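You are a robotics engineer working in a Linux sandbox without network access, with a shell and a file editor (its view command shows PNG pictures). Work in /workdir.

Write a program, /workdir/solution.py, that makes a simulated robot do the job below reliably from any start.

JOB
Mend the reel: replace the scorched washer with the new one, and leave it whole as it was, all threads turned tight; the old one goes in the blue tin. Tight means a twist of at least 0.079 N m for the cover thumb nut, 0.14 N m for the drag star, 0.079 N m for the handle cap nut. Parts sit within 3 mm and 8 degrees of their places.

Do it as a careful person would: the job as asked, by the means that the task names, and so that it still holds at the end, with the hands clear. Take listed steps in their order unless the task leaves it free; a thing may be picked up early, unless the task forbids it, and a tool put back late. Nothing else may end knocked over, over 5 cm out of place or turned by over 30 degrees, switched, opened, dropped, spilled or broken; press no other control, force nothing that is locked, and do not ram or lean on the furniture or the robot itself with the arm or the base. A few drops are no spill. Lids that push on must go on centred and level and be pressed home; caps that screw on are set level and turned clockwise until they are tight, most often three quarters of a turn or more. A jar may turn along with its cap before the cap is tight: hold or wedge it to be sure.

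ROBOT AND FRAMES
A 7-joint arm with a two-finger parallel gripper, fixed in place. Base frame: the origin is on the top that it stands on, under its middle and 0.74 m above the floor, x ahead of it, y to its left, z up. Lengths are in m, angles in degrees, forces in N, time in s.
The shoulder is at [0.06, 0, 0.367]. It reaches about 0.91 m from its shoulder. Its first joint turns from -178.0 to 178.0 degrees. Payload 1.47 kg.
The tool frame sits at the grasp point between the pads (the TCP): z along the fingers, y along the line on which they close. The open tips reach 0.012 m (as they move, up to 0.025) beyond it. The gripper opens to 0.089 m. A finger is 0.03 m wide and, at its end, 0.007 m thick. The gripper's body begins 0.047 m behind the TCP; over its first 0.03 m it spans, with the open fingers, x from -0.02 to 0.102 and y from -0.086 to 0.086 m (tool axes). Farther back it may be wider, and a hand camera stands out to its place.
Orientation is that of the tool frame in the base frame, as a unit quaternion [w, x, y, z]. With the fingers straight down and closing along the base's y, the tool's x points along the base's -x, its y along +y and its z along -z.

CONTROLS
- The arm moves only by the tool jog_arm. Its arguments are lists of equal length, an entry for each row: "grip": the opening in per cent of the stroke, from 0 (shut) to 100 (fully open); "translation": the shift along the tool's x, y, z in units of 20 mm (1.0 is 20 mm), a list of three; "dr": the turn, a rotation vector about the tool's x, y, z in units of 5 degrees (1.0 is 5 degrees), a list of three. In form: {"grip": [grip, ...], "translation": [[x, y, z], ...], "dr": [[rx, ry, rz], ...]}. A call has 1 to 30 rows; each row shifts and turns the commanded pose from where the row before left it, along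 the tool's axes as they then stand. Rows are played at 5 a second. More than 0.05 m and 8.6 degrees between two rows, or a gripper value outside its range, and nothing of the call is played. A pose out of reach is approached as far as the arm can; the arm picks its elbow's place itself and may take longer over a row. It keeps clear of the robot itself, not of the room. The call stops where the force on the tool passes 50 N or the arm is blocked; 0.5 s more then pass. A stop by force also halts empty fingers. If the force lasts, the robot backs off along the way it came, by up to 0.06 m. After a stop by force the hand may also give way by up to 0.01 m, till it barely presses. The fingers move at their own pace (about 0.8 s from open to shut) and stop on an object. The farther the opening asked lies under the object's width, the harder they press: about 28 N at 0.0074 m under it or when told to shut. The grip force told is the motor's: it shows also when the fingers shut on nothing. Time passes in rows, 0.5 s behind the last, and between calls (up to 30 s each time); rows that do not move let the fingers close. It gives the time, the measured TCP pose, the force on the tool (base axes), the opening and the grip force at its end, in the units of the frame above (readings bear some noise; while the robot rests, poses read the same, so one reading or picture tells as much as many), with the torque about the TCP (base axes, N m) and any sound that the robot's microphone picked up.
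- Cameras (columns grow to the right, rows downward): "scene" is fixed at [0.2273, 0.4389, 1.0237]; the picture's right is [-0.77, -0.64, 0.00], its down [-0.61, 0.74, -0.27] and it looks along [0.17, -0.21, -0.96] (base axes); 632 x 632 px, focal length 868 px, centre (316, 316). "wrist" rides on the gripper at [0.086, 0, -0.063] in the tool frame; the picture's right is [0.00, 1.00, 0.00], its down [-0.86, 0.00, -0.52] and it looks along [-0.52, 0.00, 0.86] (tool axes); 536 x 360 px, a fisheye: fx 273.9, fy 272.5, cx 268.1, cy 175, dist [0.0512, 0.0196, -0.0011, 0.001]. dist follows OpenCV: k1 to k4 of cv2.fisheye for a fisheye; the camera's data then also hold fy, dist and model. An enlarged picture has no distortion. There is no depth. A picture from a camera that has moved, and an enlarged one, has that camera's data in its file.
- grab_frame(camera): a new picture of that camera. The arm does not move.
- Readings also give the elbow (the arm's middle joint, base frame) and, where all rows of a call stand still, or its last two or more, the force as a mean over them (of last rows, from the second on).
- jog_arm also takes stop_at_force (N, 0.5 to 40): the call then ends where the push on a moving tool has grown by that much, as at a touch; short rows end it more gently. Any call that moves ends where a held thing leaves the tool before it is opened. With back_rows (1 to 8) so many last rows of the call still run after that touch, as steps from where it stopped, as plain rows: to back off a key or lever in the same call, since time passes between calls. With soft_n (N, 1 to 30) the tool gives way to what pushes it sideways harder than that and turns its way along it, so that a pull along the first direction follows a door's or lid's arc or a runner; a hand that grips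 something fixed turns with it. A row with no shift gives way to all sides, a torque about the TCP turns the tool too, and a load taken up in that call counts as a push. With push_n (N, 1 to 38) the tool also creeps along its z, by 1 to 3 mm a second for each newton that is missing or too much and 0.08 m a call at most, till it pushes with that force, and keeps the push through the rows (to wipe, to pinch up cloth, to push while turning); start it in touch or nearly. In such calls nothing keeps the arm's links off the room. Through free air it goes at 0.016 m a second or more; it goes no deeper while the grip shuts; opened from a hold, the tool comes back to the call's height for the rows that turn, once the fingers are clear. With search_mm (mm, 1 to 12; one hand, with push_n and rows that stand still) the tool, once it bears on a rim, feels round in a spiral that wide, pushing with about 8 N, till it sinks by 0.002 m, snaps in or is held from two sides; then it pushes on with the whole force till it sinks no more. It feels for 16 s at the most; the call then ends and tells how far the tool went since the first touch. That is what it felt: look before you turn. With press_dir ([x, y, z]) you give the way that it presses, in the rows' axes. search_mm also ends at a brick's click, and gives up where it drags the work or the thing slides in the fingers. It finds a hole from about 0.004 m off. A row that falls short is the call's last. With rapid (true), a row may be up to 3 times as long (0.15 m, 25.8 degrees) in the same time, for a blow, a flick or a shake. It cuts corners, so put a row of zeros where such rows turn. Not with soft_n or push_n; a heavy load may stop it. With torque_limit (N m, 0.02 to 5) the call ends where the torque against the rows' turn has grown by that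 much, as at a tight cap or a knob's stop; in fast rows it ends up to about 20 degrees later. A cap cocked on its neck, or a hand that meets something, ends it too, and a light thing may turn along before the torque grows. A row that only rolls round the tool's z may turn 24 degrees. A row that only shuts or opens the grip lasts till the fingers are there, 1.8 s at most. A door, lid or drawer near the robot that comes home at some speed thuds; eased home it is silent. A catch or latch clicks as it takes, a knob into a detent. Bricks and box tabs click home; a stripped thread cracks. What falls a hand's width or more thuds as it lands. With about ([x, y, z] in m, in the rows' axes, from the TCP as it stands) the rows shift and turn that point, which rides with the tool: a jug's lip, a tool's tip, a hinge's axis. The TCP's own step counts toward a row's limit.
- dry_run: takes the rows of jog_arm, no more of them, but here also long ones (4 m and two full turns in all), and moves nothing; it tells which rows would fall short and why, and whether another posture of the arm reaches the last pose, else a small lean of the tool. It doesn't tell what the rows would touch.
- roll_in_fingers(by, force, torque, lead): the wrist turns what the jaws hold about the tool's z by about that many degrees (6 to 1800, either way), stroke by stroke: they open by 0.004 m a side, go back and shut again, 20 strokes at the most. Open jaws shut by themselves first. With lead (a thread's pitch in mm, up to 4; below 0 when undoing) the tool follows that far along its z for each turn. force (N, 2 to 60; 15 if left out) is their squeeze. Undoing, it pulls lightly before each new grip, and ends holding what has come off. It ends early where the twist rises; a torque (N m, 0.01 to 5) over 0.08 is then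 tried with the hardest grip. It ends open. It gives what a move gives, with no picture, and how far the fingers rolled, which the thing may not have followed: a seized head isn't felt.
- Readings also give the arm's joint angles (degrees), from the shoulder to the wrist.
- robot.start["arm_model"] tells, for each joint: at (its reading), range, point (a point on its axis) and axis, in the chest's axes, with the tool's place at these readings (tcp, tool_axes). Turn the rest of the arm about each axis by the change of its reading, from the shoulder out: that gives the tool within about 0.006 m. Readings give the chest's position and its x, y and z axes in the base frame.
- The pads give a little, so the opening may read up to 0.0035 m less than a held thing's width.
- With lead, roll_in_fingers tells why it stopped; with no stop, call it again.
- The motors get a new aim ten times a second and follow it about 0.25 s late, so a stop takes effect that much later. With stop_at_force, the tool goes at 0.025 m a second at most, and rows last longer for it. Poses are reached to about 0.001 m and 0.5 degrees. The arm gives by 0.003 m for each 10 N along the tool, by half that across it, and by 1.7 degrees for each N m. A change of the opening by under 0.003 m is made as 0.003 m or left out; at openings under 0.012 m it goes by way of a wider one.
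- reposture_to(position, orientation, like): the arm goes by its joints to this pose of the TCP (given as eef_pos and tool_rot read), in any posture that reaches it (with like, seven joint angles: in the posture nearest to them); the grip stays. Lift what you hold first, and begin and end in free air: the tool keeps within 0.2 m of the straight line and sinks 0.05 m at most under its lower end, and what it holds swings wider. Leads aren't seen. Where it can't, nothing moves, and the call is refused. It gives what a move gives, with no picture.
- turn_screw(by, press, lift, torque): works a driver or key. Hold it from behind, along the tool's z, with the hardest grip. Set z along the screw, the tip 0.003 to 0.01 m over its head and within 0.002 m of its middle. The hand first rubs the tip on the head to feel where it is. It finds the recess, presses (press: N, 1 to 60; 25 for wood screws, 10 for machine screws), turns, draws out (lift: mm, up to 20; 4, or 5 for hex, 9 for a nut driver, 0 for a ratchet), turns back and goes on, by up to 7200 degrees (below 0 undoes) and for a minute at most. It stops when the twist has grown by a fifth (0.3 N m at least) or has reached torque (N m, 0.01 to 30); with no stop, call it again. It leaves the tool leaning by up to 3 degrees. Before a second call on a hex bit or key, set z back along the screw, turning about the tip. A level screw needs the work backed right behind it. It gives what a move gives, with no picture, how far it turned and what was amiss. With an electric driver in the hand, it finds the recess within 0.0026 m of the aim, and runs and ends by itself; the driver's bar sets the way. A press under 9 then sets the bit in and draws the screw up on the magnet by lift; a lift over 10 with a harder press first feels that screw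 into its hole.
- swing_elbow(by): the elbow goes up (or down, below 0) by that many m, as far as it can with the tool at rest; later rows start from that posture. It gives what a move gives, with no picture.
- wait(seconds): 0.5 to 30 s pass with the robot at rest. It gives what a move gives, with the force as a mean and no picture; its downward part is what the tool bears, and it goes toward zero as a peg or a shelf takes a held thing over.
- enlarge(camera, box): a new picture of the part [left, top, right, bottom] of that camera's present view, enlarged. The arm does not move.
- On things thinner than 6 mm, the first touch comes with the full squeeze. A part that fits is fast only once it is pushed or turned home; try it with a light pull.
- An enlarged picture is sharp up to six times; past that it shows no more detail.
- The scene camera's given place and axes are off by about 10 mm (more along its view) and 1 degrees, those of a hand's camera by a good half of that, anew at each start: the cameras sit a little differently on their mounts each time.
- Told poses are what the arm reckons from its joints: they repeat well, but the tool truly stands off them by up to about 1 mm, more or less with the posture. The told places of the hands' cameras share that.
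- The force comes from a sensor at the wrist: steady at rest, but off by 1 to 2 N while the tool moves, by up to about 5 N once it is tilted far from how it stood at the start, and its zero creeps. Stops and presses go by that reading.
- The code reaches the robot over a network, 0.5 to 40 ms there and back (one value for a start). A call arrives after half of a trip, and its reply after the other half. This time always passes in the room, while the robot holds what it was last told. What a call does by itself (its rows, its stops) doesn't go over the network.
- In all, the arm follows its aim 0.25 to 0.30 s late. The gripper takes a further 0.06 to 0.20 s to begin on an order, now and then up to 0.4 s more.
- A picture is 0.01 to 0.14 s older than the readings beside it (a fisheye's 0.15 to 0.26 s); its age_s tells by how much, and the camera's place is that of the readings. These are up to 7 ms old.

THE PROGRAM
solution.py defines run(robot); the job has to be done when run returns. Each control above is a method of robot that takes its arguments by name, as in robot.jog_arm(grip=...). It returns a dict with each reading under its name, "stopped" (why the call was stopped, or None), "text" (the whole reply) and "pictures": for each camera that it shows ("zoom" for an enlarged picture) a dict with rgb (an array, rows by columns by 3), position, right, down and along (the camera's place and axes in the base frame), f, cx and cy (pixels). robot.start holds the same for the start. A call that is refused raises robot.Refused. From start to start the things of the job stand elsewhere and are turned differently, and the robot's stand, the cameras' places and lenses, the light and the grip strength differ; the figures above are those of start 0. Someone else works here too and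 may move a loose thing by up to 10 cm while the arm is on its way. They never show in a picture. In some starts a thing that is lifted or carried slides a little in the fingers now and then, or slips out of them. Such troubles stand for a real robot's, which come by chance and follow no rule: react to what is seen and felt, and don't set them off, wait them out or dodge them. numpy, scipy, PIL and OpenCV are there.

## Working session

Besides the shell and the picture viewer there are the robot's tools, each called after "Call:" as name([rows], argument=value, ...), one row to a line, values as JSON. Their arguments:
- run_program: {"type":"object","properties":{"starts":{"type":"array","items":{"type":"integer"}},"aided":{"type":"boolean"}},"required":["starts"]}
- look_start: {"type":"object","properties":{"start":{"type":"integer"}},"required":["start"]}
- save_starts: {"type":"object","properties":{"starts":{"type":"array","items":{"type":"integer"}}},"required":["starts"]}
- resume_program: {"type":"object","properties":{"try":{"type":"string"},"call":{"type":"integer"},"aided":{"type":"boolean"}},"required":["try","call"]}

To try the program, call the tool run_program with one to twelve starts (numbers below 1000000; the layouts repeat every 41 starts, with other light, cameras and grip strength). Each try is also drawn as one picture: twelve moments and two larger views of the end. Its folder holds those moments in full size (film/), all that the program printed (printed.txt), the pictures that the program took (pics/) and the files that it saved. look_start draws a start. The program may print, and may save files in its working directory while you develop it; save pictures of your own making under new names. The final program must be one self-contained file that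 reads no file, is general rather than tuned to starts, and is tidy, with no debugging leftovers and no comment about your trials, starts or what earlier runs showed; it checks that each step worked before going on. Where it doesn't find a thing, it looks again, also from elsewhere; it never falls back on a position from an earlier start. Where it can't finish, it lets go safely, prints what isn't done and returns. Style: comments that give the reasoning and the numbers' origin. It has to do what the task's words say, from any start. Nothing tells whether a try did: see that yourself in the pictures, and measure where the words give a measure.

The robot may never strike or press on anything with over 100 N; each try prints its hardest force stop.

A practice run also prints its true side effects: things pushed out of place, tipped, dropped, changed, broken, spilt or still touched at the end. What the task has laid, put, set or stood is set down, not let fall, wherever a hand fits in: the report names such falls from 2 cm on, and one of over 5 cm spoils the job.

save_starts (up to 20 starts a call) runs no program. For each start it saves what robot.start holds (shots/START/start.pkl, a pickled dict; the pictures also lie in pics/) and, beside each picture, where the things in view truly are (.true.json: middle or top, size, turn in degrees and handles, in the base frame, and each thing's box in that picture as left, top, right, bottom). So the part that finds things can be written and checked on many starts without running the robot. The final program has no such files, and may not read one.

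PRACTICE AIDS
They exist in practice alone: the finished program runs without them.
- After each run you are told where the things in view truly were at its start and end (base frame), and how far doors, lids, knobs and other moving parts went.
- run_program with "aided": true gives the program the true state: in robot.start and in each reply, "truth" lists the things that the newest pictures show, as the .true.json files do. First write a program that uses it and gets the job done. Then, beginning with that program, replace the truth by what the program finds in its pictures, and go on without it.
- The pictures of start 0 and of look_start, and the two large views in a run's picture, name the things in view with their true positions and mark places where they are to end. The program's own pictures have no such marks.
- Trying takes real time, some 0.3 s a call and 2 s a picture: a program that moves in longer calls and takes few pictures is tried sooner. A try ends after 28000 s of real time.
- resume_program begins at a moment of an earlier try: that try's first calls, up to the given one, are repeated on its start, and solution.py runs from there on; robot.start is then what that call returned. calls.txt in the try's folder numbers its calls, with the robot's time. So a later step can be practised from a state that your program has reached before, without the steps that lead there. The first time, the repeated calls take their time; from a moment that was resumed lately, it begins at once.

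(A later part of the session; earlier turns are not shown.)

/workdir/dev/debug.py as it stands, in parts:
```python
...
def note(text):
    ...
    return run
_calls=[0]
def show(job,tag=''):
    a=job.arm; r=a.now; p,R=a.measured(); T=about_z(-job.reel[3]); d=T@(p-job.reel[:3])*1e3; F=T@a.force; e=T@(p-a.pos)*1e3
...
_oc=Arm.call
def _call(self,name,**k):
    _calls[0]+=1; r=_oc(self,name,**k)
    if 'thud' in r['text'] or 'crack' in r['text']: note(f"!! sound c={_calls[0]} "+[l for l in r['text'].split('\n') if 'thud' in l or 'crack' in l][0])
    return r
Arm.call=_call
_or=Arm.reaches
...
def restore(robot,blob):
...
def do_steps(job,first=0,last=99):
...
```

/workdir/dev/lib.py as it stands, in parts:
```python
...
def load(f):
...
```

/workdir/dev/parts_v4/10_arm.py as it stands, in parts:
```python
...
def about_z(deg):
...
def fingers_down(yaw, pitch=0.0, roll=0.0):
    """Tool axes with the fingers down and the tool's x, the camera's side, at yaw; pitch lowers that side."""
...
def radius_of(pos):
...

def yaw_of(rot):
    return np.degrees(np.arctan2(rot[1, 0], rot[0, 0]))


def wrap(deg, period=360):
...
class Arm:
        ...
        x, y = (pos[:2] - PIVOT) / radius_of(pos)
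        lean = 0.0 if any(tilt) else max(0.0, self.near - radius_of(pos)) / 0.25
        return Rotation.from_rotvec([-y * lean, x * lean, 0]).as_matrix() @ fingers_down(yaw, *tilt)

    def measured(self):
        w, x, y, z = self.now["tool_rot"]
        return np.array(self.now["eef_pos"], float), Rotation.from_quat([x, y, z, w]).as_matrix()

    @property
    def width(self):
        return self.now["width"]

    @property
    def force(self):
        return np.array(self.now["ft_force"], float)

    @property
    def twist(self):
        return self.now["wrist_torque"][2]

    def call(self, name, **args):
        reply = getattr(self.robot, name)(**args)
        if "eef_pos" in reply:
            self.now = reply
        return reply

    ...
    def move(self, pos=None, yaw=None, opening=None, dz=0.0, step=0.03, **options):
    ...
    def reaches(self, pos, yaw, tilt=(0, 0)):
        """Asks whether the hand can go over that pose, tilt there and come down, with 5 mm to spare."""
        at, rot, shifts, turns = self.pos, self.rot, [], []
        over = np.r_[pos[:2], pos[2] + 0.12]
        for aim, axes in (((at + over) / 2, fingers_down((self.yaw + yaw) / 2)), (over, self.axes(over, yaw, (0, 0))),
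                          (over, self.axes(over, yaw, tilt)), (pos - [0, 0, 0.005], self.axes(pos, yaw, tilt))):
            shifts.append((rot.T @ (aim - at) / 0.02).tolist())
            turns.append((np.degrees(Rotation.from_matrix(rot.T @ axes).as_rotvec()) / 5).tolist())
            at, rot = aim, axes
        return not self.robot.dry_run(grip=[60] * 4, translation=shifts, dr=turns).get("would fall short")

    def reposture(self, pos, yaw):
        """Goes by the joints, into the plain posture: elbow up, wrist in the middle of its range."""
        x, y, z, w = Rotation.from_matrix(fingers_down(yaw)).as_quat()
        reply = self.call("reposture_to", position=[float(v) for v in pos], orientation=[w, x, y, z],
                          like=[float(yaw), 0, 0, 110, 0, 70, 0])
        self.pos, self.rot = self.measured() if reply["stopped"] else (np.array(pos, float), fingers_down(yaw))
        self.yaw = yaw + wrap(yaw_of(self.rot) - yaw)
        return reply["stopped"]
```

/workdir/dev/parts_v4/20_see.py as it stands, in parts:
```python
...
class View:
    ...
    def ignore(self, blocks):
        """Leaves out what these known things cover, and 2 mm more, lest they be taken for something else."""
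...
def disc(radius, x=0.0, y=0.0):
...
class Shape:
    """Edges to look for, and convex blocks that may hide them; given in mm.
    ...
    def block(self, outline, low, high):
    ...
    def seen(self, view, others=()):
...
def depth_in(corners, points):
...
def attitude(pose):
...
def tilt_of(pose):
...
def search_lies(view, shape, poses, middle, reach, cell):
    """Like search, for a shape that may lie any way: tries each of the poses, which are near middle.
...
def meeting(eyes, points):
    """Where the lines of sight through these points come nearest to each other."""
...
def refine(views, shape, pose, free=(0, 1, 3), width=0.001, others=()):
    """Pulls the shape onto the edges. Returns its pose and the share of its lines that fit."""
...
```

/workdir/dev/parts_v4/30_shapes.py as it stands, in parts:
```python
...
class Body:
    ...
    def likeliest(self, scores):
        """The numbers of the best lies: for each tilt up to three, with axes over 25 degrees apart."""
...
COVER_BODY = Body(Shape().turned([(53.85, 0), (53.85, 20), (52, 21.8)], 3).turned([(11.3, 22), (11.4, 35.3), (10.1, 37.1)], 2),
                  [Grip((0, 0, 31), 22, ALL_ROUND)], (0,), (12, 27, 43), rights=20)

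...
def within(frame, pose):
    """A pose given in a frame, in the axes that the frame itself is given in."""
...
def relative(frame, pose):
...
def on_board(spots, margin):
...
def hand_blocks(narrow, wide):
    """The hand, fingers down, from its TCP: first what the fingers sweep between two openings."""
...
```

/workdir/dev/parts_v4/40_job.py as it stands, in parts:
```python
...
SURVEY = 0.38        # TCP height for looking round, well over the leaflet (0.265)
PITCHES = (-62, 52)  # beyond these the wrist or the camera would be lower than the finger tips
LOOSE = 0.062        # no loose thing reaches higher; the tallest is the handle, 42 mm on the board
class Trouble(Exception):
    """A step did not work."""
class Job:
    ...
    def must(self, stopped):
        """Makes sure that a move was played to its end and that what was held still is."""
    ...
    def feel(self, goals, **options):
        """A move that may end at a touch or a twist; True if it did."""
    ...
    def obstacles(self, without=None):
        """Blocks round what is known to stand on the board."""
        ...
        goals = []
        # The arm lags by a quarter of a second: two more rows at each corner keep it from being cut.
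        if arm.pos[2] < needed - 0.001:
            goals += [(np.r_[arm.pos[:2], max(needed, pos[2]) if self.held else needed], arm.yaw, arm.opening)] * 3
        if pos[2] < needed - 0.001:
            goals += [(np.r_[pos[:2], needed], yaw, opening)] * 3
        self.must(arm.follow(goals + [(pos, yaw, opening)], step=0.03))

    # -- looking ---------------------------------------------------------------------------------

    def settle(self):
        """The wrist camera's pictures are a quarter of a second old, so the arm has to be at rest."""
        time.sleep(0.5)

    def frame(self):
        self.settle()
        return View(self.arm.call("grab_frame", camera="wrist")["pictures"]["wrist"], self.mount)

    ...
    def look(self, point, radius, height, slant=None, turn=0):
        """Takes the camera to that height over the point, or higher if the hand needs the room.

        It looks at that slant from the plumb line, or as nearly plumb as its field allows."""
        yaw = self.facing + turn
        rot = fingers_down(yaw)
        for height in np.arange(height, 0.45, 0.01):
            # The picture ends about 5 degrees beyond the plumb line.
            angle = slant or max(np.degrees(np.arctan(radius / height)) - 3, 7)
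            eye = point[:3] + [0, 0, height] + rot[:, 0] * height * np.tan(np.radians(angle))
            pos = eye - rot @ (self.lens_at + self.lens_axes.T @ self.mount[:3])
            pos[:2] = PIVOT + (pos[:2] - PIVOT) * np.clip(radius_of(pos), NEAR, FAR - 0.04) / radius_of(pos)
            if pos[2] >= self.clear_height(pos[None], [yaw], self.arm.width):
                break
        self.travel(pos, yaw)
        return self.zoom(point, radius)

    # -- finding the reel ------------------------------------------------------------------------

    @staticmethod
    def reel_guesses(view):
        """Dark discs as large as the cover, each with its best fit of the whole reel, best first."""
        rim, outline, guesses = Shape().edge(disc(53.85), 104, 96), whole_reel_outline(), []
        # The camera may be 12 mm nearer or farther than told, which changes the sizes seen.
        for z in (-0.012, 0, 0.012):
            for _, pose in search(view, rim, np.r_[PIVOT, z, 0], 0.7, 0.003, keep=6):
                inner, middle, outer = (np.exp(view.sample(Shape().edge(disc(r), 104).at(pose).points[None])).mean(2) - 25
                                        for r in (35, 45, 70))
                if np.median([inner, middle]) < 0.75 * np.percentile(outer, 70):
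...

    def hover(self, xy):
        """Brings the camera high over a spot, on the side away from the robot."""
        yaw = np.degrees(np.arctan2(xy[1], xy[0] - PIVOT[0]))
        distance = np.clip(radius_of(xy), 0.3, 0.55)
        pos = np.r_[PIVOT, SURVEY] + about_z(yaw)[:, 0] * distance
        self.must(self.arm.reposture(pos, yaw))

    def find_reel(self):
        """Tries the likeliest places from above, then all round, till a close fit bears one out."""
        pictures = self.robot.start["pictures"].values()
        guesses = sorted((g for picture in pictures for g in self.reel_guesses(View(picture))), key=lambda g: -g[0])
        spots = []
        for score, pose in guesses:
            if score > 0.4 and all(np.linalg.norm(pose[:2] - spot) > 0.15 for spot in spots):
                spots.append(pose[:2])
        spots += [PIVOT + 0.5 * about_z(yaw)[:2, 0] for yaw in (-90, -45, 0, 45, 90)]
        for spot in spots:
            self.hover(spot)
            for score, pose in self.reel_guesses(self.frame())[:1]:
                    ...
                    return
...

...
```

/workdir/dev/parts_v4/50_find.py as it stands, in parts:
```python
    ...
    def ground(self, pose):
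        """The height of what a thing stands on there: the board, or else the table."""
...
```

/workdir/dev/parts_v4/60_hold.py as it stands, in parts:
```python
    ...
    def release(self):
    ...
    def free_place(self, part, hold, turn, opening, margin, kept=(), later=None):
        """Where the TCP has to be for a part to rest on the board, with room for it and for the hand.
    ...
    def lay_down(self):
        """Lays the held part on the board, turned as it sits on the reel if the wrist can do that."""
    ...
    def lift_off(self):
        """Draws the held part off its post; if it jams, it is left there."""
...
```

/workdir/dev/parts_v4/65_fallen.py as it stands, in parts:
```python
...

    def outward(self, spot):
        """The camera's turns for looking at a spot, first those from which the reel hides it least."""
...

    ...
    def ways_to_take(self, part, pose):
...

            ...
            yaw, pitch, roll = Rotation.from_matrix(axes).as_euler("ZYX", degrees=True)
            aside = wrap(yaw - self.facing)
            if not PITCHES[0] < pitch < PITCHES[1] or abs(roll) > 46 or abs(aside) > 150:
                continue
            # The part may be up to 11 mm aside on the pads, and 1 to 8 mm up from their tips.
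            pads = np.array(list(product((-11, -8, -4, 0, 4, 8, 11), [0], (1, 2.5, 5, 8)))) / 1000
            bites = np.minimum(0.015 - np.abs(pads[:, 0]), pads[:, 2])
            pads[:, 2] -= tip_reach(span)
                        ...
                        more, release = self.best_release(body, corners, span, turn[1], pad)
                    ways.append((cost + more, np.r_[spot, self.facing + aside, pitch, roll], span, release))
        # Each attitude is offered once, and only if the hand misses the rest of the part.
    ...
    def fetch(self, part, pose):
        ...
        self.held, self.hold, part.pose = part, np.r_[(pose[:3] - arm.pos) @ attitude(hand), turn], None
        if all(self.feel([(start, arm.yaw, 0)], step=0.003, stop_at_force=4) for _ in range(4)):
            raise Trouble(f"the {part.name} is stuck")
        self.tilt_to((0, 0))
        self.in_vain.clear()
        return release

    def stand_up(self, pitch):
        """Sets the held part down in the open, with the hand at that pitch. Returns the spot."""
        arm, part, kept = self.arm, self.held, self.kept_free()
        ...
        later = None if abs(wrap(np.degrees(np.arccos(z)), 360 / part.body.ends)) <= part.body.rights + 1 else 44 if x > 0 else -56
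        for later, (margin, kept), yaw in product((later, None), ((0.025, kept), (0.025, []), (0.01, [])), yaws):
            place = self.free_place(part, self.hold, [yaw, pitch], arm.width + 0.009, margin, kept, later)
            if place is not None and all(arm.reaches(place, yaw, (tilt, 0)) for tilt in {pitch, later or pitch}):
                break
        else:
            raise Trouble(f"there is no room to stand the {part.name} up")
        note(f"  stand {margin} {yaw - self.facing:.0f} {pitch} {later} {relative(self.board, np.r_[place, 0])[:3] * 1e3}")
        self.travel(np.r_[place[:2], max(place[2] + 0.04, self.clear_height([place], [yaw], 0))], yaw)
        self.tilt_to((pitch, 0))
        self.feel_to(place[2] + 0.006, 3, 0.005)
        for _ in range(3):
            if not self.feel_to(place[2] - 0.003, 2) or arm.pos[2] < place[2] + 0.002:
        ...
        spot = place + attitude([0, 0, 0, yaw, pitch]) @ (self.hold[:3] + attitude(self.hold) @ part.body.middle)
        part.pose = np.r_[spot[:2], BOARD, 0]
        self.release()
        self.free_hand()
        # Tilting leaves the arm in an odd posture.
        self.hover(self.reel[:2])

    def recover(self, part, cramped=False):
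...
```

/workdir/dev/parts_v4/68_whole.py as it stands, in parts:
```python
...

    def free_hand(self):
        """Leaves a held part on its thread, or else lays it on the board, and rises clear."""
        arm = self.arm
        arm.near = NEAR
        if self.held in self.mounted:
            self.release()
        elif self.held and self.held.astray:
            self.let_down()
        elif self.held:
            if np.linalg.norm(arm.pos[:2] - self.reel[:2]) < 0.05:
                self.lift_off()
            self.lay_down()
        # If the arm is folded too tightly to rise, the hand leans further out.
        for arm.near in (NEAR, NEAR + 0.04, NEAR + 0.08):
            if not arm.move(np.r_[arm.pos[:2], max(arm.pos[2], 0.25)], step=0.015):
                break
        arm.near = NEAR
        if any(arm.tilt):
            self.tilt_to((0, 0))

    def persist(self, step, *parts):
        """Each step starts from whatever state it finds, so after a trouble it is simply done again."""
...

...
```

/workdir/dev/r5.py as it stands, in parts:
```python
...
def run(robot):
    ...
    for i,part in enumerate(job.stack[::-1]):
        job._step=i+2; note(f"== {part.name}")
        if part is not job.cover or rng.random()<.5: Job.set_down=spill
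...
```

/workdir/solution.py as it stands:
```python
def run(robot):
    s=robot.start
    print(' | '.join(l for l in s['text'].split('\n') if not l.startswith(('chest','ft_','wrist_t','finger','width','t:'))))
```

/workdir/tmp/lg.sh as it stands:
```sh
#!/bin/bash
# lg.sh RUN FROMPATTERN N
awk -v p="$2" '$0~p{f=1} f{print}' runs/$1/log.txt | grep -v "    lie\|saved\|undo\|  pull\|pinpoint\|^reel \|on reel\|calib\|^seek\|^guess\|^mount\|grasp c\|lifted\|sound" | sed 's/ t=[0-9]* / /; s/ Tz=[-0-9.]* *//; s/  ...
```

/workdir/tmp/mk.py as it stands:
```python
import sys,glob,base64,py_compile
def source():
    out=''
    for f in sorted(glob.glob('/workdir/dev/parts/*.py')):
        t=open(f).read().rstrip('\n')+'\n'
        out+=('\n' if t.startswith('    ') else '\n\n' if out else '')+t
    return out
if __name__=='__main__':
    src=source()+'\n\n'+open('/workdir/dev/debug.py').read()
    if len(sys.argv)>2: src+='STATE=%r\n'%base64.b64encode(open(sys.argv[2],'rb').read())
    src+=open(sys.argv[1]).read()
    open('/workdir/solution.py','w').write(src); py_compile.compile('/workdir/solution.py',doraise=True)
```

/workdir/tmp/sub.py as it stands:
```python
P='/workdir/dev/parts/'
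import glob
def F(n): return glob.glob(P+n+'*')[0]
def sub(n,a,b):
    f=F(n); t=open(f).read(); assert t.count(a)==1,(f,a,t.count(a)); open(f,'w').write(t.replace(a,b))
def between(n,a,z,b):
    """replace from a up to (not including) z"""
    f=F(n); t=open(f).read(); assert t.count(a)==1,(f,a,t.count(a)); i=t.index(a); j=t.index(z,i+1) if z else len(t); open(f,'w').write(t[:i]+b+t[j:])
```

```bash
cd /workdir && cat dev/ds.py; echo ------; cat dev/ds2.py; echo ------; cat dev/ds3.py; echo -----; cat dev/lib.py; python3 tmp/falls.py 034 | cut -c1-170
```

```text
# collects examine cases from runs: candidates with features
exec(open('/workdir/dev/off.py').read())
note=lambda *a:None
from multiprocessing import Pool
cv2.setNumThreads(1)
def cases(pat):
    out=[]
    for d in sorted(glob.glob(f'/workdir/runs/{pat}')):
        n=0; zs=sorted(int(os.path.basename(f).split('_')[0]) for f in glob.glob(d+'/pics/*zoom.png'))
        es=[int(l.split()[0]) for l in open(d+'/calls.txt') if 'enlarge' in l]
        for l in open(d+'/log.txt'):
            if l.startswith('=='): n=0
            m=re.match(r'FOUND (.*) c=(\d+) .* tilt (\d+) base \[(.*)\]',l)
            if m and os.path.exists(f'{d}/state_f{m.group(2)}.pkl'):
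                n+=1
                if n>(3 if 'star' in l or d.endswith('start3') else 8): continue
                c=int(m.group(2)); out.append((d,c,m.group(1),int(m.group(3)),[z for z,e in zip(zs,es) if e<=c][-3:],np.array(m.group(4).split(),float)))
    return out
def setup(case):
    d,c,name,tilt,ps,mid=case; job=job_from(f'{d}/state_f{c}.pkl'); part=[t for t in job.things if t.name==name and getattr(t,'astray',0)][0]
    views=[View(load(f'{d}/pics/{p:03d}_zoom.png'),job.mount) for p in ps]
    z=0.106 if mid[2]>.09 else BOARD
    return job,part,views,np.r_[mid[:2]+.002,z]
def feats(case):
    job,part,views,spot=setup(case); body=part.body; middle=spot+[0,0,.01]
    reach, cell = 0.013 + 0.15 * body.radius, max(0.0004, body.radius / 60)
    others = [c for c in job.obstacles(part) if np.linalg.norm(c.mean(0) - spot) < 0.15]
    lies = body.lies + np.r_[spot, 0, 0, 0]
    scores, places = zip(*(search_lies(view, body.shape, lies, middle, reach, cell) for view in views)); out=[]
    for index in body.likeliest(sum(scores)):
        pose = lies[index] + np.r_[meeting(np.array([view.eye for view in views]), np.array(places)[:, index]) - middle, 0, 0, 0]
        for width in (0.002, 0.001): pose, _ = refine(views, body.shape, pose, range(6), width, others)
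        rs=[refine([view], body.shape, pose, (0, 1), 0.0018, others) for view in views]; put=body.shape.at(pose)
        out.append(dict(pose=pose,poses=[r[0] for r in rs],score=sum(scores)[index]/3,fit=np.mean([r[1] for r in rs]),n=sum(put.seen(v,others).sum() for v in views),tilt=tilt_of(pose),gap=(np.concatenate(put.blocks)[:,2].min()-spot[2])*1e3))
    return case,out
if __name__=='__main__':
    cs=cases(sys.argv[1]); print(len(cs))
    with Pool(2) as p: R=p.map(feats,cs,1)
    pickle.dump(R,open(sys.argv[2],'wb'))
------
exec(open('/workdir/dev/ds.py').read().split("if __name__")[0])
R=pickle.load(open('tmp/ds34.pkl','rb')); ims=[]
for i,(case,out) in enumerate(R):
    if 'handle'==case[2]: continue
    d,c,name,tilt,ps,mid=case; im=cv2.imread(f'{d}/pics/{ps[1]:03d}_zoom.png'); h=im.shape[0]; k=h//5 if 'star' not in name else h//8
    im=cv2.resize(im[k:-k,k:-k],(140,140),interpolation=cv2.INTER_AREA); im=np.clip(im*1.3,0,255).astype(np.uint8); cv2.putText(im,f'{i}:{tilt}',(2,13),0,.5,(0,255,255),1); ims.append(im)
while len(ims)%11: ims.append(ims[0]*0)
cv2.imwrite('tmp/a.png',np.vstack([np.hstack(ims[i:i+11]) for i in range(0,len(ims),11)]))
------
exec(open('/workdir/dev/ds.py').read().split("if __name__")[0])
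R=pickle.load(open('tmp/ds34.pkl','rb'))
UP={24,26,27,28,29,31,34,36,52,77,84,86}; NONE={6,7}
def evaluate(f,verbose=False):
    M={}
    for i,(case,out) in enumerate(R):
        if i in NONE:
            if verbose: print('none',i,[(round(o['fit'],2),round(o['score'],2),round(o['gap'])) for o in sorted(out,key=f)[::-1][:3]])
            continue
        t=0 if i in UP else case[3]; name=case[2].split()[-1]
        per=180 if name=='sleeve' else 360
        ok=[o for o in out if abs(abs(wrap(o['tilt'],per))-abs(wrap(t,per)))<9]
        if not ok: print('no cand',i); continue
        b=max(ok,key=f); ax=attitude(b['pose'])[:,2]
        bad=[o for o in out if (abs(attitude(o['pose'])[:,2]@ax) if per==180 else attitude(o['pose'])[:,2]@ax)<0.95]
        w=max(bad,key=f); M.setdefault(name,[]).append((round(f(b)-f(w),2),i,t,round(w['tilt']),round(b['fit'],2),round(b['score'],2),round(b['gap'],1)))
    for k,v in M.items():
        print('  ',k,len(v),[(float(a),i,t,w) for a,i,t,w,*_ in sorted(v)[:4]], 'minfit',min(x[4] for x in v),'minscore',min(x[5] for x in v),'gap',np.percentile([x[6] for x in v],[0,10,50,90,100]) if verbose else '')
if __name__=='__main__':
  for name,f in (('fit',lambda o:o['fit']),('fit+score',lambda o:o['fit']+o['score']),('fit+.5score',lambda o:o['fit']+.5*o['score']),
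    ('+gap',lambda o:o['fit']+.5*o['score']-.02*min(4,abs(o['gap']))),('+gap+n',lambda o:o['fit']+.5*o['score']-.02*min(4,abs(o['gap']))+.15*np.log(o['n']))):
    print(name); evaluate(f,name=='fit')
-----
import glob, json, os, sys, time
note=print
sys.path.insert(0,'/workdir/tmp'); import mk; exec(compile(mk.source(),'src','exec'))
np.set_printoptions(precision=3, suppress=True, linewidth=200)
sys.path.insert(0,'/workdir/tmp'); from mont import mont
def load(f):
    if not f.endswith('.png'): f=glob.glob(f+'*.png')[0]
    d=json.load(open(f[:-4]+'.json')); d={k:(np.array(v) if isinstance(v,list) else v) for k,v in d.items()}
    d['rgb']=cv2.imread(f)[...,::-1].copy(); d['file']=f; return d
def mnt(t,r): return np.r_[np.array(t)/1000,np.radians(r)]
CAL={13:mnt((-11.63,1.2,-7.4),(0.184,-0.087,-0.393)),15:mnt((-2.5,3.9,-10.8),(0.07,-0.07,-0.14)),8:mnt((-1.78,2.4,1.0),(0.15,0,0.65))}
def draw(view,puts,others=(),scale=1,label=None):
    im=np.ascontiguousarray(view.picture['rgb'][...,::-1]); im=cv2.resize(im,None,fx=scale,fy=scale,interpolation=cv2.INTER_CUBIC)
    for put in (puts if isinstance(puts,list) else [puts]):
        s=put.seen(view,others)
        for u in view.pixels(put.points[s]): cv2.circle(im,tuple(int(x) for x in ((u+.5)*scale-.5)*16),12,(0,0,255),-1,cv2.LINE_AA,4)
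    if label: cv2.putText(im,label,(4,16),0,0.5,(0,255,255),1)
    return im
def rzmap(views,centres,rs,zs):
    """mean radial edge strength of a ring for each r,z"""
    a=np.linspace(0,2*np.pi,90,endpoint=False); out=np.zeros((len(zs),len(rs)))
    for v,c in zip(views,centres):
        for i,z in enumerate(zs):
            P=np.stack([c[0]+rs[None]*np.cos(a)[:,None],c[1]+rs[None]*np.sin(a)[:,None],np.full((90,len(rs)),z)],-1)
            g=np.linalg.norm(np.gradient(v.sample(P),axis=1),axis=2)/((rs[1]-rs[0])/v.grain(np.r_[c[:2],z]))
            out[i]+=(np.sqrt(g)*v.shows(P)).mean(0)/len(views)
    return out
def peaks(m,rs,zs,n=5):
    from scipy.ndimage import maximum_filter
    k=np.argwhere((m==maximum_filter(m,size=(9,5)))); k=sorted(k,key=lambda t:-m[tuple(t)])[:n]
    return [(round(rs[j]*1e3,2),round(zs[i]*1e3,1),round(m[i,j],2)) for i,j in k]
034_start0
    cap@100: c1 (62,-70,24)t2 
    handle@123: !fell back 
    star@193: c9 (12,-41,111)t1 (258,44,23)t0 
    sleeve@302: c5 (89,27,30)t1 
    nut@398: c1 (57,58,24)t1 
    nut@453: c1 (-30,-88,25)t2 
    cover@475: c22 !not found c22 !not found c5 !reach c20 !not found c23 !not found c8 !reach c23 !not found c22 !not found c13 !reach 
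034_start1
    cap@110: c1 (167,-109,45)t132 !not close (169,-114,43)t108 !not close !reach !reach !reach !reach !reach !reach !reach 
034_start2
    cap@105: c1 (79,-103,25)t91 (79,-144,24)t2 
    handle@159: c1 (47,-93,28)t82 (-51,-112,38)t1 
    star@250: c2 (96,42,23)t1 
    sleeve@286: c1 (200,35,25)t90 (-69,-142,30)t0 
    nut@377: c9 (11,45,112)t2 (-133,-41,23)t175 (268,43,24)t1 
    nut@561: c1 (23,-131,26)t90 (-137,-140,24)t1 
    cover@614: c22 !not found c6 !reach c18 !reach c20 !not found c6 !reach c7 !reach c7 !reach c7 !reach !reach 
034_start3
    cap@108: c1 (58,-32,26)t91 !get at (58,-32,26)t92 !get at (58,-32,25)t91 !get at (58,-32,26)t91 !get at (58,-32,26)t92 !get at (58,-32,25)t92 !get at (58,-32,26)t91 !
034_start4
    cap@101: c1 (76,-94,24)t179 (-110,-147,24)t178 c1 (-106,-163,25)t90 (81,-111,24)t2 
    handle@239: c1 (-29,-96,28)t82 (-129,-107,39)t0 
    star@337: c5 (37,-33,111)t180 (220,-33,23)t180 (158,-28,22)t180 (194,15,22)t180 (196,15,23)t179 (153,-27,22)t179 !upright (194,14,23)t180 (196,15,22)t179 (195,15,23)t
034_start5
    cap@101: c1 (64,-78,25)t2 
    handle@123: c1 (27,-134,28)t82 (93,-100,39)t0 
    star@218: c6 (20,-40,111)t1 (268,45,23)t1 
    sleeve@310: c3 (113,38,25)t90 (-38,-130,30)t0 
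    nut@413: c1 (64,-78,24)t1 
    nut@466: c1 (5,-110,24)t1 
034_start6
    cap@101: c1 (61,-70,22)t177 c1 (114,-129,26)t90 !reach !reach !reach !reach !reach !reach !reach !reach !reach 
034_start7
    cap@107: c1 (55,-46,26)t91 (323,50,26)t90 (79,-144,24)t1 
    handle@200: c8 (38,-44,127)t1 (-115,-106,39)t1 
    star@343: c3 !reach c1 !reach c1 !reach c1 !reach c3 !reach c2 !reach c1 !reach c3 !reach c1 !reach 
034_start9
    cap@100: c1 (56,-59,23)t177 (194,-23,25)t90 (76,-117,23)t177 (-95,-148,26)t90 (77,-105,25)t3 
    handle@272: c1 (49,-126,28)t83 !not close (48,-127,29)t82 (287,9,29)t82 (-10,-119,39)t0 
    star@458: c2 (87,15,30)t165 (262,14,23)t179 (280,31,23)t180 (263,13,23)t179 (286,20,23)t179 (285,19,23)t179 !upright (280,42,23)t180 (280,25,23)t179 (269,43,23)t180 (
034_start10
    cap@108: c1 (61,-59,26)t90 (208,-159,25)t90 (82,-110,24)t2 
    handle@211: c10 (47,-43,127)t0 (-109,-106,39)t1 
    star@373: c1 (18,-106,23)t1 
    sleeve@395: c2 !reach !reach c3 (118,49,31)t0 
    nut@495: c7 (-10,35,113)t1 (209,62,24)t1 
    nut@632: c1 (-25,-77,24)t2 
034_start11
    cap@102: !fell back 
    handle@143: c8 (36,-48,127)t0 (282,63,39)t0 
    star@282: c1 (69,-66,23)t1 
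    sleeve@305: c1 (105,57,24)t88 (45,-137,30)t1 
    nut@393: c1 (79,63,24)t1 
    nut@448: c1 (-36,-114,23)t175 (-60,-110,26)t92 (-36,-138,22)t175 (-85,-142,22)t173 (-86,-143,22)t175 (-86,-144,23)t176 !upright (-66,-110,25)t91 (-35,-138,21)t175 (-8
    cover@834: c22 !not found c9 !reach c13 !reach c8 !reach c10 !reach c19 !reach c7 !reach c10 !reach c19 !reach 
034_start12
    cap@101: c1 (82,-72,25)t179 c1 (-92,-170,26)t88 (75,-124,23)t176 (-121,-117,25)t90 (83,-114,23)t177 (-123,-119,25)t90 !upright c1 (70,-52,24)t2 
    handle@341: c5 (75,-87,28)t82 (86,-106,38)t0 
    star@454: c1 (21,-82,31)t164 (-117,-124,23)t180 (-129,-123,22)t179 (-122,-125,23)t180 (-68,-123,23)t179 (-87,-123,23)t179 !upright (-123,-117,22)t179 (-68,-124,22)t17
```

```bash
cd /workdir && cat > tmp/e4.py <<'EOF'
exec(open('/workdir/tmp/sub.py').read())
# ---- arm
sub('10','''def yaw_of(rot):''','''def bearing_of(pos):
    return np.degrees(np.arctan2(pos[1] - PIVOT[1], pos[0] - PIVOT[0]))


def yaw_of(rot):''')
sub('10','''    def call(self, name, **args):''','''    @property
    def crooked(self):
        """Near a joint's stop the arm helps out by rolling its links, and afterwards it stays that way."""
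        return max(abs(self.now["joint angles"][joint]) for joint in (2, 4)) > 40

    def call(self, name, **args):''')
sub('10','''        at, rot, shifts, turns = self.pos, self.rot, [], []
''','''        # The wrist rolls 175 degrees either way from the arm's bearing; tilting uses up some of that.
        if abs(yaw - bearing_of(pos)) > 145:
            return False
        at, rot, shifts, turns = self.pos, self.rot, [], []
''')
sub('10','''        self.yaw = yaw + wrap(yaw_of(self.rot) - yaw)
        return reply["stopped"]''','''        self.yaw, self.tilt = yaw + wrap(yaw_of(self.rot) - yaw), (0, 0)
        return reply["stopped"]''')
# ---- job
sub('40','''PITCHES = (-62, 52)  # beyond these the wrist or the camera would be lower than the finger tips''',
'''PITCHES = (-70, 56)  # beyond these the wrist or the camera would be well below the finger tips''')
between('40','''    def hover(self, xy):''','''    def find_reel(self):''','')
sub('40','''    # -- looking ---------------------------------------------------------------------------------
''','''    def rise(self, height):
        """Straight up. If the arm is folded too tightly for that, the hand leans further out."""
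        arm = self.arm
        for arm.near in (NEAR, NEAR + 0.04, NEAR + 0.08):
            if arm.pos[2] > height - 0.002 or not arm.move(np.r_[arm.pos[:2], height], step=0.015):
                break
        arm.near = NEAR

    def hover(self, spot):
        """Brings the camera high over a spot, and the arm into its plain posture."""
        # Going by the joints, the hand may sink by 0.05 m.
        self.rise(0.3)
        yaw = bearing_of(spot)
        pos = np.r_[PIVOT, SURVEY] + about_z(yaw)[:, 0] * np.clip(radius_of(spot), 0.3, 0.55)
        self.must(self.arm.reposture(pos, yaw))

    # -- looking ---------------------------------------------------------------------------------
''')
sub('40','''        yaw = self.facing + turn
        rot = fingers_down(yaw)
''','''        if self.arm.crooked:
            self.hover(self.reel)
        yaw = self.facing + turn
        rot = fingers_down(yaw)
''')
sub('30','''(0,), (12, 27, 43), rights=20)''','''(0,), (12, 27, 43, 58), rights=20)''')
# ---- fallen
between('65','''    def outward(self, spot):''','''    @staticmethod
    def best_release''','''    def look_round(self, point, radius, height, slants, skip=0):
        """A view of a point at each of the slants, from the sides from which the reel hides it least."""
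        x, y, _, _ = relative(self.reel, np.r_[point, 0])
        away = np.degrees(np.arctan2(-y, -x)) if np.hypot(x, y) > 0.01 else 0
        turns, views = bearing_of(point) - self.facing + np.arange(-135, 136, 45), []
        for turn in sorted(turns, key=lambda turn: abs(wrap(turn - away)))[skip:]:
            try:
                views.append(self.look(point, radius, height, slants[len(views)], turn))
            except Trouble:
                note("  look failed")
                self.hover(self.reel)
            if len(views) == len(slants):
                return views
        raise Trouble("the camera can't be brought there")

    def gap_under(self, corners, others):
        """How far the lowest of a part's corners is over the ground, or over the thing that it lies on."""
        middle = corners.mean(0)
        tops = [other[:, 2].max() for other in others]
        floors = [top for other, top in zip(others, tops) if depth_in(other, np.r_[middle[:2], top][None])[0] > -0.002]
        return min(corners[:, 2].min() - np.array([self.ground(np.r_[middle, 0]), *floors]), key=abs)

    @staticmethod
    def clashes(put, others):
        """True if a shape is where another thing is: a quarter of its edges, or the core of a block."""
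        cores = np.array([corners.mean(0) for corners in put.blocks])
        room = np.array([depth_in(corners, core[None])[0] / 2 for corners, core in zip(put.blocks, cores)])
        return any(np.mean(depth_in(corners, put.points) > 0.001) > 0.25 or (depth_in(corners, cores) > -room).any()
                   for corners in others)

    def examine(self, part, spot):
        """How a part lies near that spot on the ground, from three close looks; None if it isn't there."""
        body, middle = part.body, spot + [0, 0, 0.01]
        reach, cell = 0.013 + 0.15 * body.radius, max(0.0004, body.radius / 60)
        views = self.look_round(middle, body.radius + reach, max(0.13, 3 * body.radius), (None, 28, 28))
        others = [corners for corners in self.obstacles(part) if np.linalg.norm(corners.mean(0) - spot) < 0.15]
        lies = body.lies + np.r_[spot, 0, 0, 0]
        scores, places = zip(*(search_lies(view, body.shape, lies, middle, reach, cell) for view in views))
        scores, best, lie = np.mean(scores, axis=0), 0, None
        for index in body.likeliest(scores):
            shift = meeting(np.array([view.eye for view in views]), np.array(places)[:, index]) - middle
            pose = lies[index] + np.r_[shift, 0, 0, 0]
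            for width in (0.002, 0.001):
                pose, _ = refine(views, body.shape, pose, range(6), width, others)
            # The arm's small errors differ from look to look, so each is judged by itself.
            fit = np.mean([refine([view], body.shape, pose, (0, 1), 0.0018, others)[1] for view in views])
            put = body.shape.at(pose)
            gap = self.gap_under(np.concatenate(put.blocks), others)
            # The true lie fits well, rests on something, and explains many edges.
            edges = sum(put.seen(view, others).sum() for view in views)
            worth = fit + 0.5 * scores[index] - 20 * min(abs(gap), 0.004) + 0.15 * np.log(edges + 1)
            note(f"    lie {scores[index]:.2f} {fit:.2f} {worth:.2f} tilt {tilt_of(pose):.0f} gap {gap * 1e3:.1f} clash {self.clashes(put, others)}")
            if fit > 0.42 and worth > best and gap > -0.02 and not self.clashes(put, others):
                # Its height is seen less surely than it is known from what it rests on.
                best, lie = worth, pose - [0, 0, gap if abs(gap) < 0.003 else 0, 0, 0, 0]
        if lie is not None and not body.period:
            x, y, _ = attitude(lie)[:, 2]
            lie[3:] = np.degrees(np.arctan2(x, -y)), 0, tilt_of(lie)
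        return lie

    def comb(self, part):
        """Searches the reel's top, the board and the table, square by square from where a part was lost."""
        body, last = part.body, relative(self.board, part.pose[:4])[:2]
        squares = sorted(product(range(-4, 5), range(-3, 3)), key=lambda square: np.linalg.norm(0.09 * np.array(square) - last))
        self.searches += 1
        for x, y in squares[:26]:
            middle = within(self.board, mm(90 * x, 90 * y, 0))[:3]
            if radius_of(middle) > FAR + 0.06:
                continue
            corners = np.array(list(product((x - 0.6, x + 0.6), (y - 0.6, y + 0.6)))) * 0.09
            heights = set(np.where(on_board(corners, 0), BOARD, 0))
            if part is self.cover and max(abs(x), abs(y)) <= 1:
                heights |= {0.04, 0.062, 0.084}      # it is large enough to hang on the reel at any height
            elif not x and not y:
                heights = {0.106 if self.cover in self.mounted else 0.084}
            radius = 0.065 + 0.8 * body.radius
            view, = self.look_round(middle + [0, 0, max(heights)], radius, 2.6 * radius, [None], self.searches % 3)
            fingers = [corners @ about_z(self.arm.yaw).T + self.arm.pos for corners in hand_blocks(*[self.arm.width] * 2)[:4]]
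            view.ignore(fingers + [corners for corners in self.obstacles(part)
                                   if corners[:, 2].max() > max(heights) + 0.003 and part is not self.cover])
            guesses = []
            for z in heights:
                lies = body.lies + np.r_[middle[:2], z, 0, 0, 0]
                scores, places = search_lies(view, body.shape, lies, middle + [0, 0, z + 0.01], 0.055, max(0.0007, body.radius / 40))
                guesses += [(score, place - [0, 0, 0.01]) for score, place in zip(scores, places)]
            tried = []
            for score, spot in sorted(guesses, key=lambda guess: -guess[0]):
                if score > 0.28 and len(tried) < 2 and all(np.linalg.norm(spot[:2] - other) > body.radius for other in tried):
                    tried.append(spot[:2])
                    note(f"  comb {part.name} {x},{y} {score:.2f} {relative(self.board, np.r_[spot, 0])[:3] * 1e3}")
                    pose = self.examine(part, spot)
                    if pose is not None:
                        return pose
        raise Trouble(f"the {part.name} was not found")

''')
sub('65','''            aside = wrap(yaw - self.facing)
            if not PITCHES[0] < pitch < PITCHES[1] or abs(roll) > 46 or abs(aside) > 150:
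                continue
            # The part may be up to 11 mm aside on the pads, and 1 to 8 mm up from their tips.
            pads = np.array(list(product((-11, -8, -4, 0, 4, 8, 11), [0], (1, 2.5, 5, 8)))) / 1000
''','''            aside = wrap(yaw - bearing_of(middle))
            if not PITCHES[0] < pitch < PITCHES[1] or abs(roll) > 46 or abs(aside) > 143:
                continue
            # The part may be up to 13 mm aside on the pads, and 1.5 to 8 mm up from their tips.
            pads = np.array(list(product((-13, -11, -8, -4, 0, 4, 8, 11, 13), [0], (1.5, 2.5, 5, 8)))) / 1000
''')
sub('65','''np.r_[spot, self.facing + aside, pitch, roll]''','''np.r_[spot, bearing_of(middle) + aside, pitch, roll]''')
sub('65','''        if all(self.feel([(start, arm.yaw, 0)], step=0.003, stop_at_force=4) for _ in range(4)):
            raise Trouble''','''        if all(self.feel([(start, arm.yaw, 0)], step=0.003, stop_at_force=4) for _ in range(4)):
            part.pose = pose
            self.release()
            raise Trouble''')
between('65','''        for later, (margin, kept), yaw in product(''','''        note(f"  stand''','''        for later, (margin, kept), yaw in product((later, None), ((0.025, kept), (0.025, []), (0.01, [])), yaws):
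            place = self.free_place(part, self.hold, [yaw, pitch], arm.width + 0.009, margin, kept, later)
            # A tilted hand runs into the joints' stops if the wrist is close to the robot.
            if place is not None and all(radius_of(place - 0.25 * fingers_down(yaw, tilt)[:, 2]) > NEAR + 0.06
                                         and arm.reaches(place, yaw, (tilt, 0)) for tilt in {pitch, later or pitch}):
                break
        else:
            raise Trouble(f"there is no room to stand the {part.name} up")
        # Should the arm fail to get down there, another place is taken the next time.
        self.blocked += Shape().block(disc(30), 0, 30).at(np.r_[place[:2], BOARD, 0]).blocks
''')
sub('65','''        part.pose = np.r_[spot[:2], BOARD, 0]
        self.release()
        self.free_hand()
        # Tilting leaves the arm in an odd posture.
        self.hover(self.reel[:2])
''','''        part.pose = np.r_[spot[:2], BOARD, 0]
        self.blocked.pop()
        self.release()
        self.hover(self.reel)
''')
sub('65','''"""Sets the held part down in the open, with the hand at that pitch. Returns the spot."""''','''"""Sets the held part down in the open, with the hand at that pitch."""''')
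between('68','''    def free_hand(self):''','''    def persist(''','''    def free_hand(self):
        """Leaves a held part on its thread, or else lays it on the board, and rises clear."""
        arm = self.arm
        arm.near = NEAR
        if self.held in self.mounted:
            self.release()
        elif self.held and self.held.astray:
            self.hover(self.reel)
            self.stand_up(0)
        elif self.held:
            if np.linalg.norm(arm.pos[:2] - self.reel[:2]) < 0.05:
                self.lift_off()
            self.lay_down()
        self.rise(0.25)
        if any(arm.tilt):
            self.hover(self.reel)

''')
EOF
python3 tmp/e4.py && grep -n "hover(" dev/parts/* && grep -n "joint" runs/034_start0/calls.txt | head -3; python3 - <<'EOF'
import pickle
s=pickle.load(open('/workdir/shots/8/start.pkl','rb')); print([k for k in s])
EOF
```

```text
dev/parts/40_job.py:130:    def hover(self, spot):
dev/parts/40_job.py:166:            self.hover(self.reel)
dev/parts/40_job.py:205:            self.hover(spot)
dev/parts/65_fallen.py:13:                self.hover(self.reel)
dev/parts/65_fallen.py:236:        self.hover(self.reel)
dev/parts/68_whole.py:18:            self.hover(self.reel)
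dev/parts/68_whole.py:26:            self.hover(self.reel)
['stopped', 'text', 't', 'eef_pos', 'tool_rot', 'ft_force', 'wrist_torque', 'width', 'finger_force', 'joint angles', 'elbow', 'chest position', 'chest axes', 'pictures', 'arm_model']
```

```bash
cd /workdir && python3 - <<'EOF'
exec(open('/workdir/tmp/sub.py').read())
sub('40','''        self.rise(0.3)
        yaw = bearing_of(spot)
''','''        self.rise(0.3)
        if self.arm.pos[2] < 0.24:
            raise Trouble("the hand can't rise")
        yaw = bearing_of(spot)
''')
EOF
for s in 0 1 2 4 6 7 9 12; do echo $s $(ls runs/034_start$s/ | grep state_ | sed 's/state_//; s/.pkl//' | grep -v '^s' | sort -V | tr '\n' ' ' | cut -c1-260); done; cat dev/r7.py
```

```text
0 c100 c123 c130 c193 c302 c398 c453 c475 c684 c891 c940 c1141 c1355 c1434 c1655 c1864 c1992 drop100 drop123 drop193 drop302 drop398 drop453 drop475 f112 f261 f291 f354 f411 f464
1 c110 c129 c150 c157 c161 c165 c169 c173 c177 c181 drop110 f121 f140
2 c105 c159 c250 c286 c377 c561 c614 c821 c880 c1059 c1257 c1315 c1392 c1466 c1534 c1538 drop105 drop159 drop250 drop286 drop377 drop561 drop614 f116 f148 f170 f203 f275 f299 f334 f457 f485 f519 f572 f603
4 c101 c239 c337 c606 c799 c997 c1199 c1413 c1636 c1835 c2032 c2229 drop101 drop239 drop337 f112 f151 f198 f228 f256 f287 f386 f431 f476 f508 f540 f583 f616 f648 f680 f712 f744 f776 f809 f841 f874 f910 f942 f974 f1007 f1039 f1071 f1103 f1139 f1176 f1209 f1241 f1
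6 c101 c175 c176 c177 c178 c179 c180 c181 c182 c183 drop101 f113 f160
7 c107 c200 c343 c366 c373 c386 c393 c415 c430 c437 c459 c466 drop107 drop200 drop343 f119 f155 f189 f262 f290
9 c100 c272 c291 c458 c681 c926 c1138 c1383 c1617 c1842 c2069 c2292 c2557 drop100 drop272 drop458 f112 f157 f187 f230 f261 f283 f300 f331 f395 f482 f516 f550 f584 f619 f655 f692 f725 f764 f818 f853 f903 f937 f970 f1003 f1049 f1082 f1115 f1149 f1182 f1215 f1270 f
12 c101 c311 c341 c454 c674 c873 c1083 c1168 c1387 c1413 c1620 c1835 c1898 drop101 drop341 drop454 drop1168 drop1413 drop1898 f113 f164 f194 f226 f256 f289 f330 f381 f413 f465 f500 f541 f572 f605 f641 f683 f717 f753 f784 f815 f850 f882 f913 f949 f988 f1019 f1060

REC={'reel': [0.4513883094233711, 0.3430427005047207, 0.0, -126.55022336389834], 'board': [0.45028706139077584, 0.3430645071303733, 0.0, -135.27138353870208], 'mount': [-0.001411684034886841, 0.0018831434230698056, 0.0007876846464472104, 0.0003459049970179091, -0.0020783428161709984, 0.015803834752774353], 'mounted': [3, 4], 'poses': [[0.15644883541457788, 0.21250137132762076, 0.018, -135.2625841619387], [0.24869118285268865, 0.3041498251656034, 0.018, -135.27138353870208], [0.24869118285268865, 0.3041498251656034, 0.03, -135.27138353870208], None, None, None, [0.376, 0.373, 0.014, 108.0], [0.357, 0.213, 0.016, -169.0], [0.321, 0.381, 0.014, 12.0], [0.446, 0.237, 0.014, 165.0], [0.30193027201178113, 0.3720517982276226, 0.018, 261.1327553505954]]}
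FALLEN=[(9, [0.446, 0.237, 0.028]), (8, [0.321, 0.381, 0.031]), (7, [0.357, 0.213, 0.025]), (6, [0.376, 0.373, 0.026]), (5, [0.457, 0.388, 0.113])]

def rebuilt(robot,rec):
    st=dict(robot.start); st['pictures']={'wrist':robot.grab_frame(camera='wrist')['pictures']['wrist']}
    class Fake: start=st
    job=Job(Fake); job.robot=robot; job.arm.robot=robot
    job.reel,job.board,job.mount=(np.array(rec[k]) for k in('reel','board','mount'))
    job.mounted=[job.things[i] for i in rec['mounted']]
    for t,p in zip(job.things,rec['poses']): t.pose=None if p is None else np.array(p)
    job.arm.yaw=job.facing+wrap(job.arm.yaw-job.facing); return job

POSES={9:[0.469,0.253,0.026,164.921,0.088,-81.796],8:[0.324,0.384,0.035,-106.746,-15.383,170.779],6:[0.379,0.379,0.031,-13.908,0.,128.383],5:[0.458,0.388,0.119,137.501,0.,178.053],7:[0.36,0.201,0.025,-168.46,0.,89.795]}
@guarded
def run(robot):
    job=rebuilt(robot,REC); _calls[0]=365
    for i,p in POSES.items(): job.things[i].pose=np.array(p)
    for t in job.things:
        if t.pose is not None and len(t.pose)==4 and t is not job.new and t is not job.tin: t.pose[2]=BOARD
    for i,c in FALLEN:
        part=job.things[i]; part.pose=np.r_[c[0]+.02,c[1]-.02,0.1,0]; part.astray=True
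        note(f"== recover {part.name}")
        try: job.persist(job.locate,part)
        except Trouble as t: note(f"GAVE UP {t}"); part.pose=np.array(POSES[i])
        save(job,f'r{i}')
    job.free_hand()
```

```bash
cd /workdir && cat > dev/r3b.py <<'EOF'
@guarded
def run(robot):
    job=restore(robot,STATE); _cap[0]=_calls[0]+450; job.free_hand(); do_steps(job,job._step,job._step+1)
EOF
python3 - <<'EOF'
t=open('/workdir/dev/debug.py').read()
t=t.replace("_calls=[0]\n","_calls=[0]; _cap=[5000]\n").replace("    _calls[0]+=1; r=_oc(self,name,**k)\n","    _calls[0]+=1\n    if _calls[0]>_cap[0]: raise RuntimeError('call cap')\n    r=_oc(self,name,**k)\n")
open('/workdir/dev/debug.py','w').write(t)
t=open('/workdir/dev/r5.py').read()
t=t.replace("""job._step=i+2; note(f"== {part.name}")""","""job._step=i+2; note(f"== {part.name}"); _cap[0]=_calls[0]+520""")
open('/workdir/dev/r5.py','w').write(t)
EOF
python3 tmp/mk.py dev/r3b.py runs/034_start4/state_c337.pkl
```

```text
(no output)
```

Call:
resume_program(try="034_start4", call=337)

```text
start 4: the program ran to its end; ended at 900 s after 60 calls; force stops 0; side effects: none; picture: runs/038_start4/film.png
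truly, at the start (base frame, m): new washer middle [0.39, 0.04, 0.033], turned 180.0 degrees; reel side cover middle [0.56, -0.075, 0.103], turned 180.0 degrees; reel handle middle [0.516, -0.075, 0.159], turned 180.0 degrees; cover thumb nut middle [0.582, -0.039, 0.112], turned 180.0 degrees; cover thumb nut middle [0.582, -0.111, 0.112], turned 180.0 degrees; drag star middle [0.533, -0.075, 0.129], turned 180.0 degrees; handle cap nut middle [0.533, -0.075, 0.151], turned 180.0 degrees; tin top [0.26, 0.04, 0.022], turned -180.0 degrees; trolling reel frame middle [0.56, -0.077, 0.086], turned 180.0 degrees; reel leaflet middle [0.579, -0.351, 0.133], turned -168.0 degrees; reel project board middle [0.56, -0.035, 0.018], turned -180.0 degrees; blue tin middle [0.26, 0.04, 0.029], turned -180.0 degrees
truly, at the end (base frame, m): new washer middle [0.39, 0.04, 0.033], turned 180.0 degrees; reel side cover middle [0.56, -0.074, 0.103], turned -176.0 degrees; drag sleeve middle [0.533, -0.076, 0.112], turned -176.0 degrees; reel handle middle [0.689, 0.032, 0.039], turned 60.0 degrees; cover thumb nut middle [0.579, -0.037, 0.112], turned -176.0 degrees; cover thumb nut middle [0.584, -0.109, 0.112], turned -176.0 degrees; drag star middle [0.613, 0.077, 0.023], turned -147.0 degrees; handle cap nut middle [0.479, 0.036, 0.025], turned 110.0 degrees; tin top [0.26, 0.04, 0.022], turned -180.0 degrees; trolling reel frame middle [0.56, -0.076, 0.086], turned -176.0 degrees; reel project board middle [0.56, -0.035, 0.018], turned -180.0 degrees; blue tin middle [0.26, 0.04, 0.029], turned -180.0 degrees; reel leaflet middle [0.579, -0.351, 0.133], turned -168.0 degrees
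```

```bash
cd /workdir && tmp/lg.sh 038_start4 . 40; grep "  lie" runs/038_start4/log.txt | tail -12
```

```text
== 4 take off the drag star
 comb drag star 0,0 0.72 [ 35.288 -32.521 106. ]
FOUND drag star c=359 [ 36.819 -32.644 110.814] tilt 179
 way 62 [98.295 54.051 -0.433] span 0.055799999999999995 release -56
 fetch c=367 p=(36.0,-42.8) tip=109.9 e=(0.2,0.2,0.1) yaw=98.4 w=55.9 F=(-0.3,-0.5,0.0)
 stand 0.025 -60 -56 None [ -54.711 -149.907 43.384]
 stood -0.6 c=378 p=(-64.8,-145.4) foot=26.1 e=(-0.1,-0.3,0.0) yaw=-60.1 w=55.9 F=(-0.3,-0.1,0.0)
 comb drag star -1,-1 0.35 [ -46.252 -140.186 18. ]
FOUND drag star c=397 [ -53.621 -152.354 22.904] tilt 0
DONE
    lie 0.50 0.67 1.90 tilt 0 gap 0.0 clash False
    lie 0.46 0.68 1.90 tilt 0 gap -0.1 clash False
    lie 0.38 0.68 1.85 tilt 0 gap -0.1 clash False
    lie 0.36 0.43 1.58 tilt 173 gap -2.6 clash False
    lie 0.33 0.60 1.75 tilt 178 gap 2.6 clash False
    lie 0.28 0.27 1.35 tilt 156 gap -10.7 clash False
    lie 0.21 0.24 1.24 tilt 75 gap -17.3 clash False
    lie 0.20 0.27 1.29 tilt 73 gap -3.3 clash False
    lie 0.19 0.23 1.23 tilt 107 gap -3.6 clash False
    lie 0.18 0.24 1.23 tilt 73 gap -13.2 clash False
    lie 0.17 0.26 1.25 tilt 106 gap -7.7 clash False
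    lie 0.16 0.26 1.24 tilt 105 gap -7.7 clash False
```

```bash
cd /workdir && awk '/stood/{f=1} f' runs/038_start4/log.txt | grep -v saved | awk '!/  lie/ || ++n%17<=4' | cut -c1-110 | head -24; ls runs/038_start4/pics | grep png | tr '\n' ' '; python3 tmp/mont.py 4 300 $(ls runs/038_start4/pics/*zoom.png | tail -7)
```

```text
  stood -0.6 c=378 t=838 p=(-64.8,-145.4) foot=26.1 e=(-0.1,-0.3,0.0) yaw=-60.1 w=55.9 F=(-0.3,-0.1,0.0) Tz=-0
    lie 0.28 0.27 1.32 tilt 3 gap -7.3 clash False
    lie 0.23 0.18 1.20 tilt 30 gap 25.9 clash False
    lie 0.23 0.23 1.36 tilt 175 gap -0.7 clash False
    lie 0.21 0.24 1.25 tilt 28 gap -12.5 clash False
  comb drag star -1,-1 0.35 [ -46.252 -140.186   18.   ]
    lie 0.50 0.67 1.90 tilt 0 gap 0.0 clash False
    lie 0.46 0.68 1.90 tilt 0 gap -0.1 clash False
    lie 0.38 0.68 1.85 tilt 0 gap -0.1 clash False
    lie 0.36 0.43 1.58 tilt 173 gap -2.6 clash False
    lie 0.33 0.60 1.75 tilt 178 gap 2.6 clash False
FOUND drag star c=397 [ -53.621 -152.354   22.904] tilt 0 base [0.614 0.077 0.023]
DONE
386_wrist.png 389_zoom.png 391_zoom.png 394_zoom.png 398_zoom.png 400_zoom.png 402_zoom.png 404_zoom.png 406_zoom.png 408_zoom.png 435_zoom.png 437_zoom.png 439_zoom.png 441_zoom.png 444_zoom.png 446_zoom.png 448_zoom.png 
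```

View /workdir/tmp/a.png

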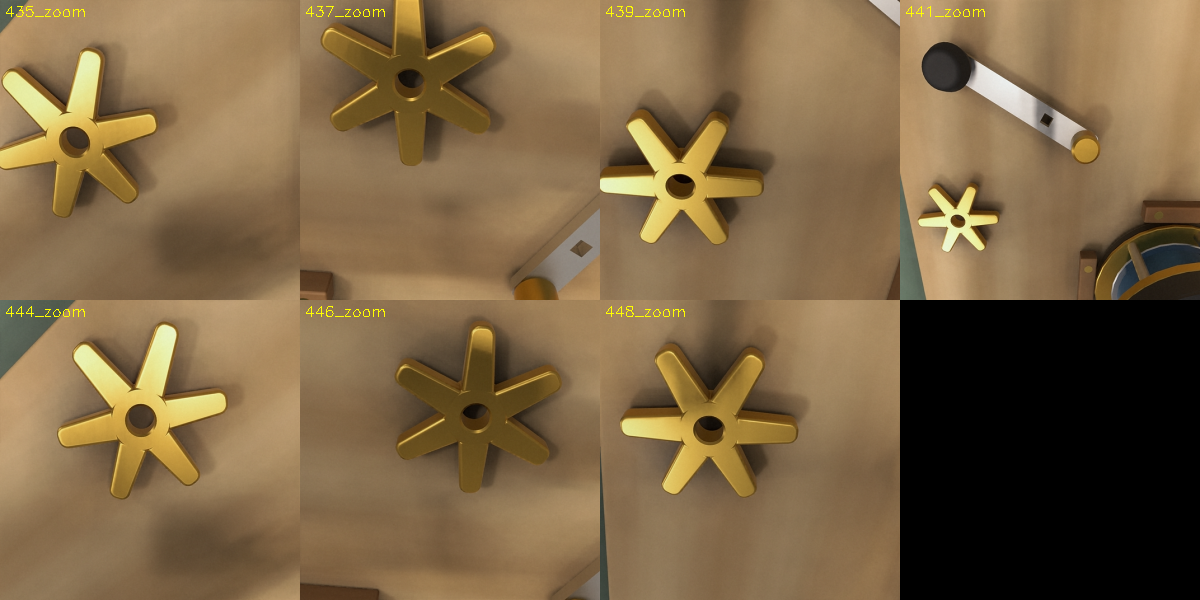

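```bash
cd /workdir && python3 tmp/mk.py dev/r3b.py runs/034_start0/state_c475.pkl
```

```text
(no output)
```

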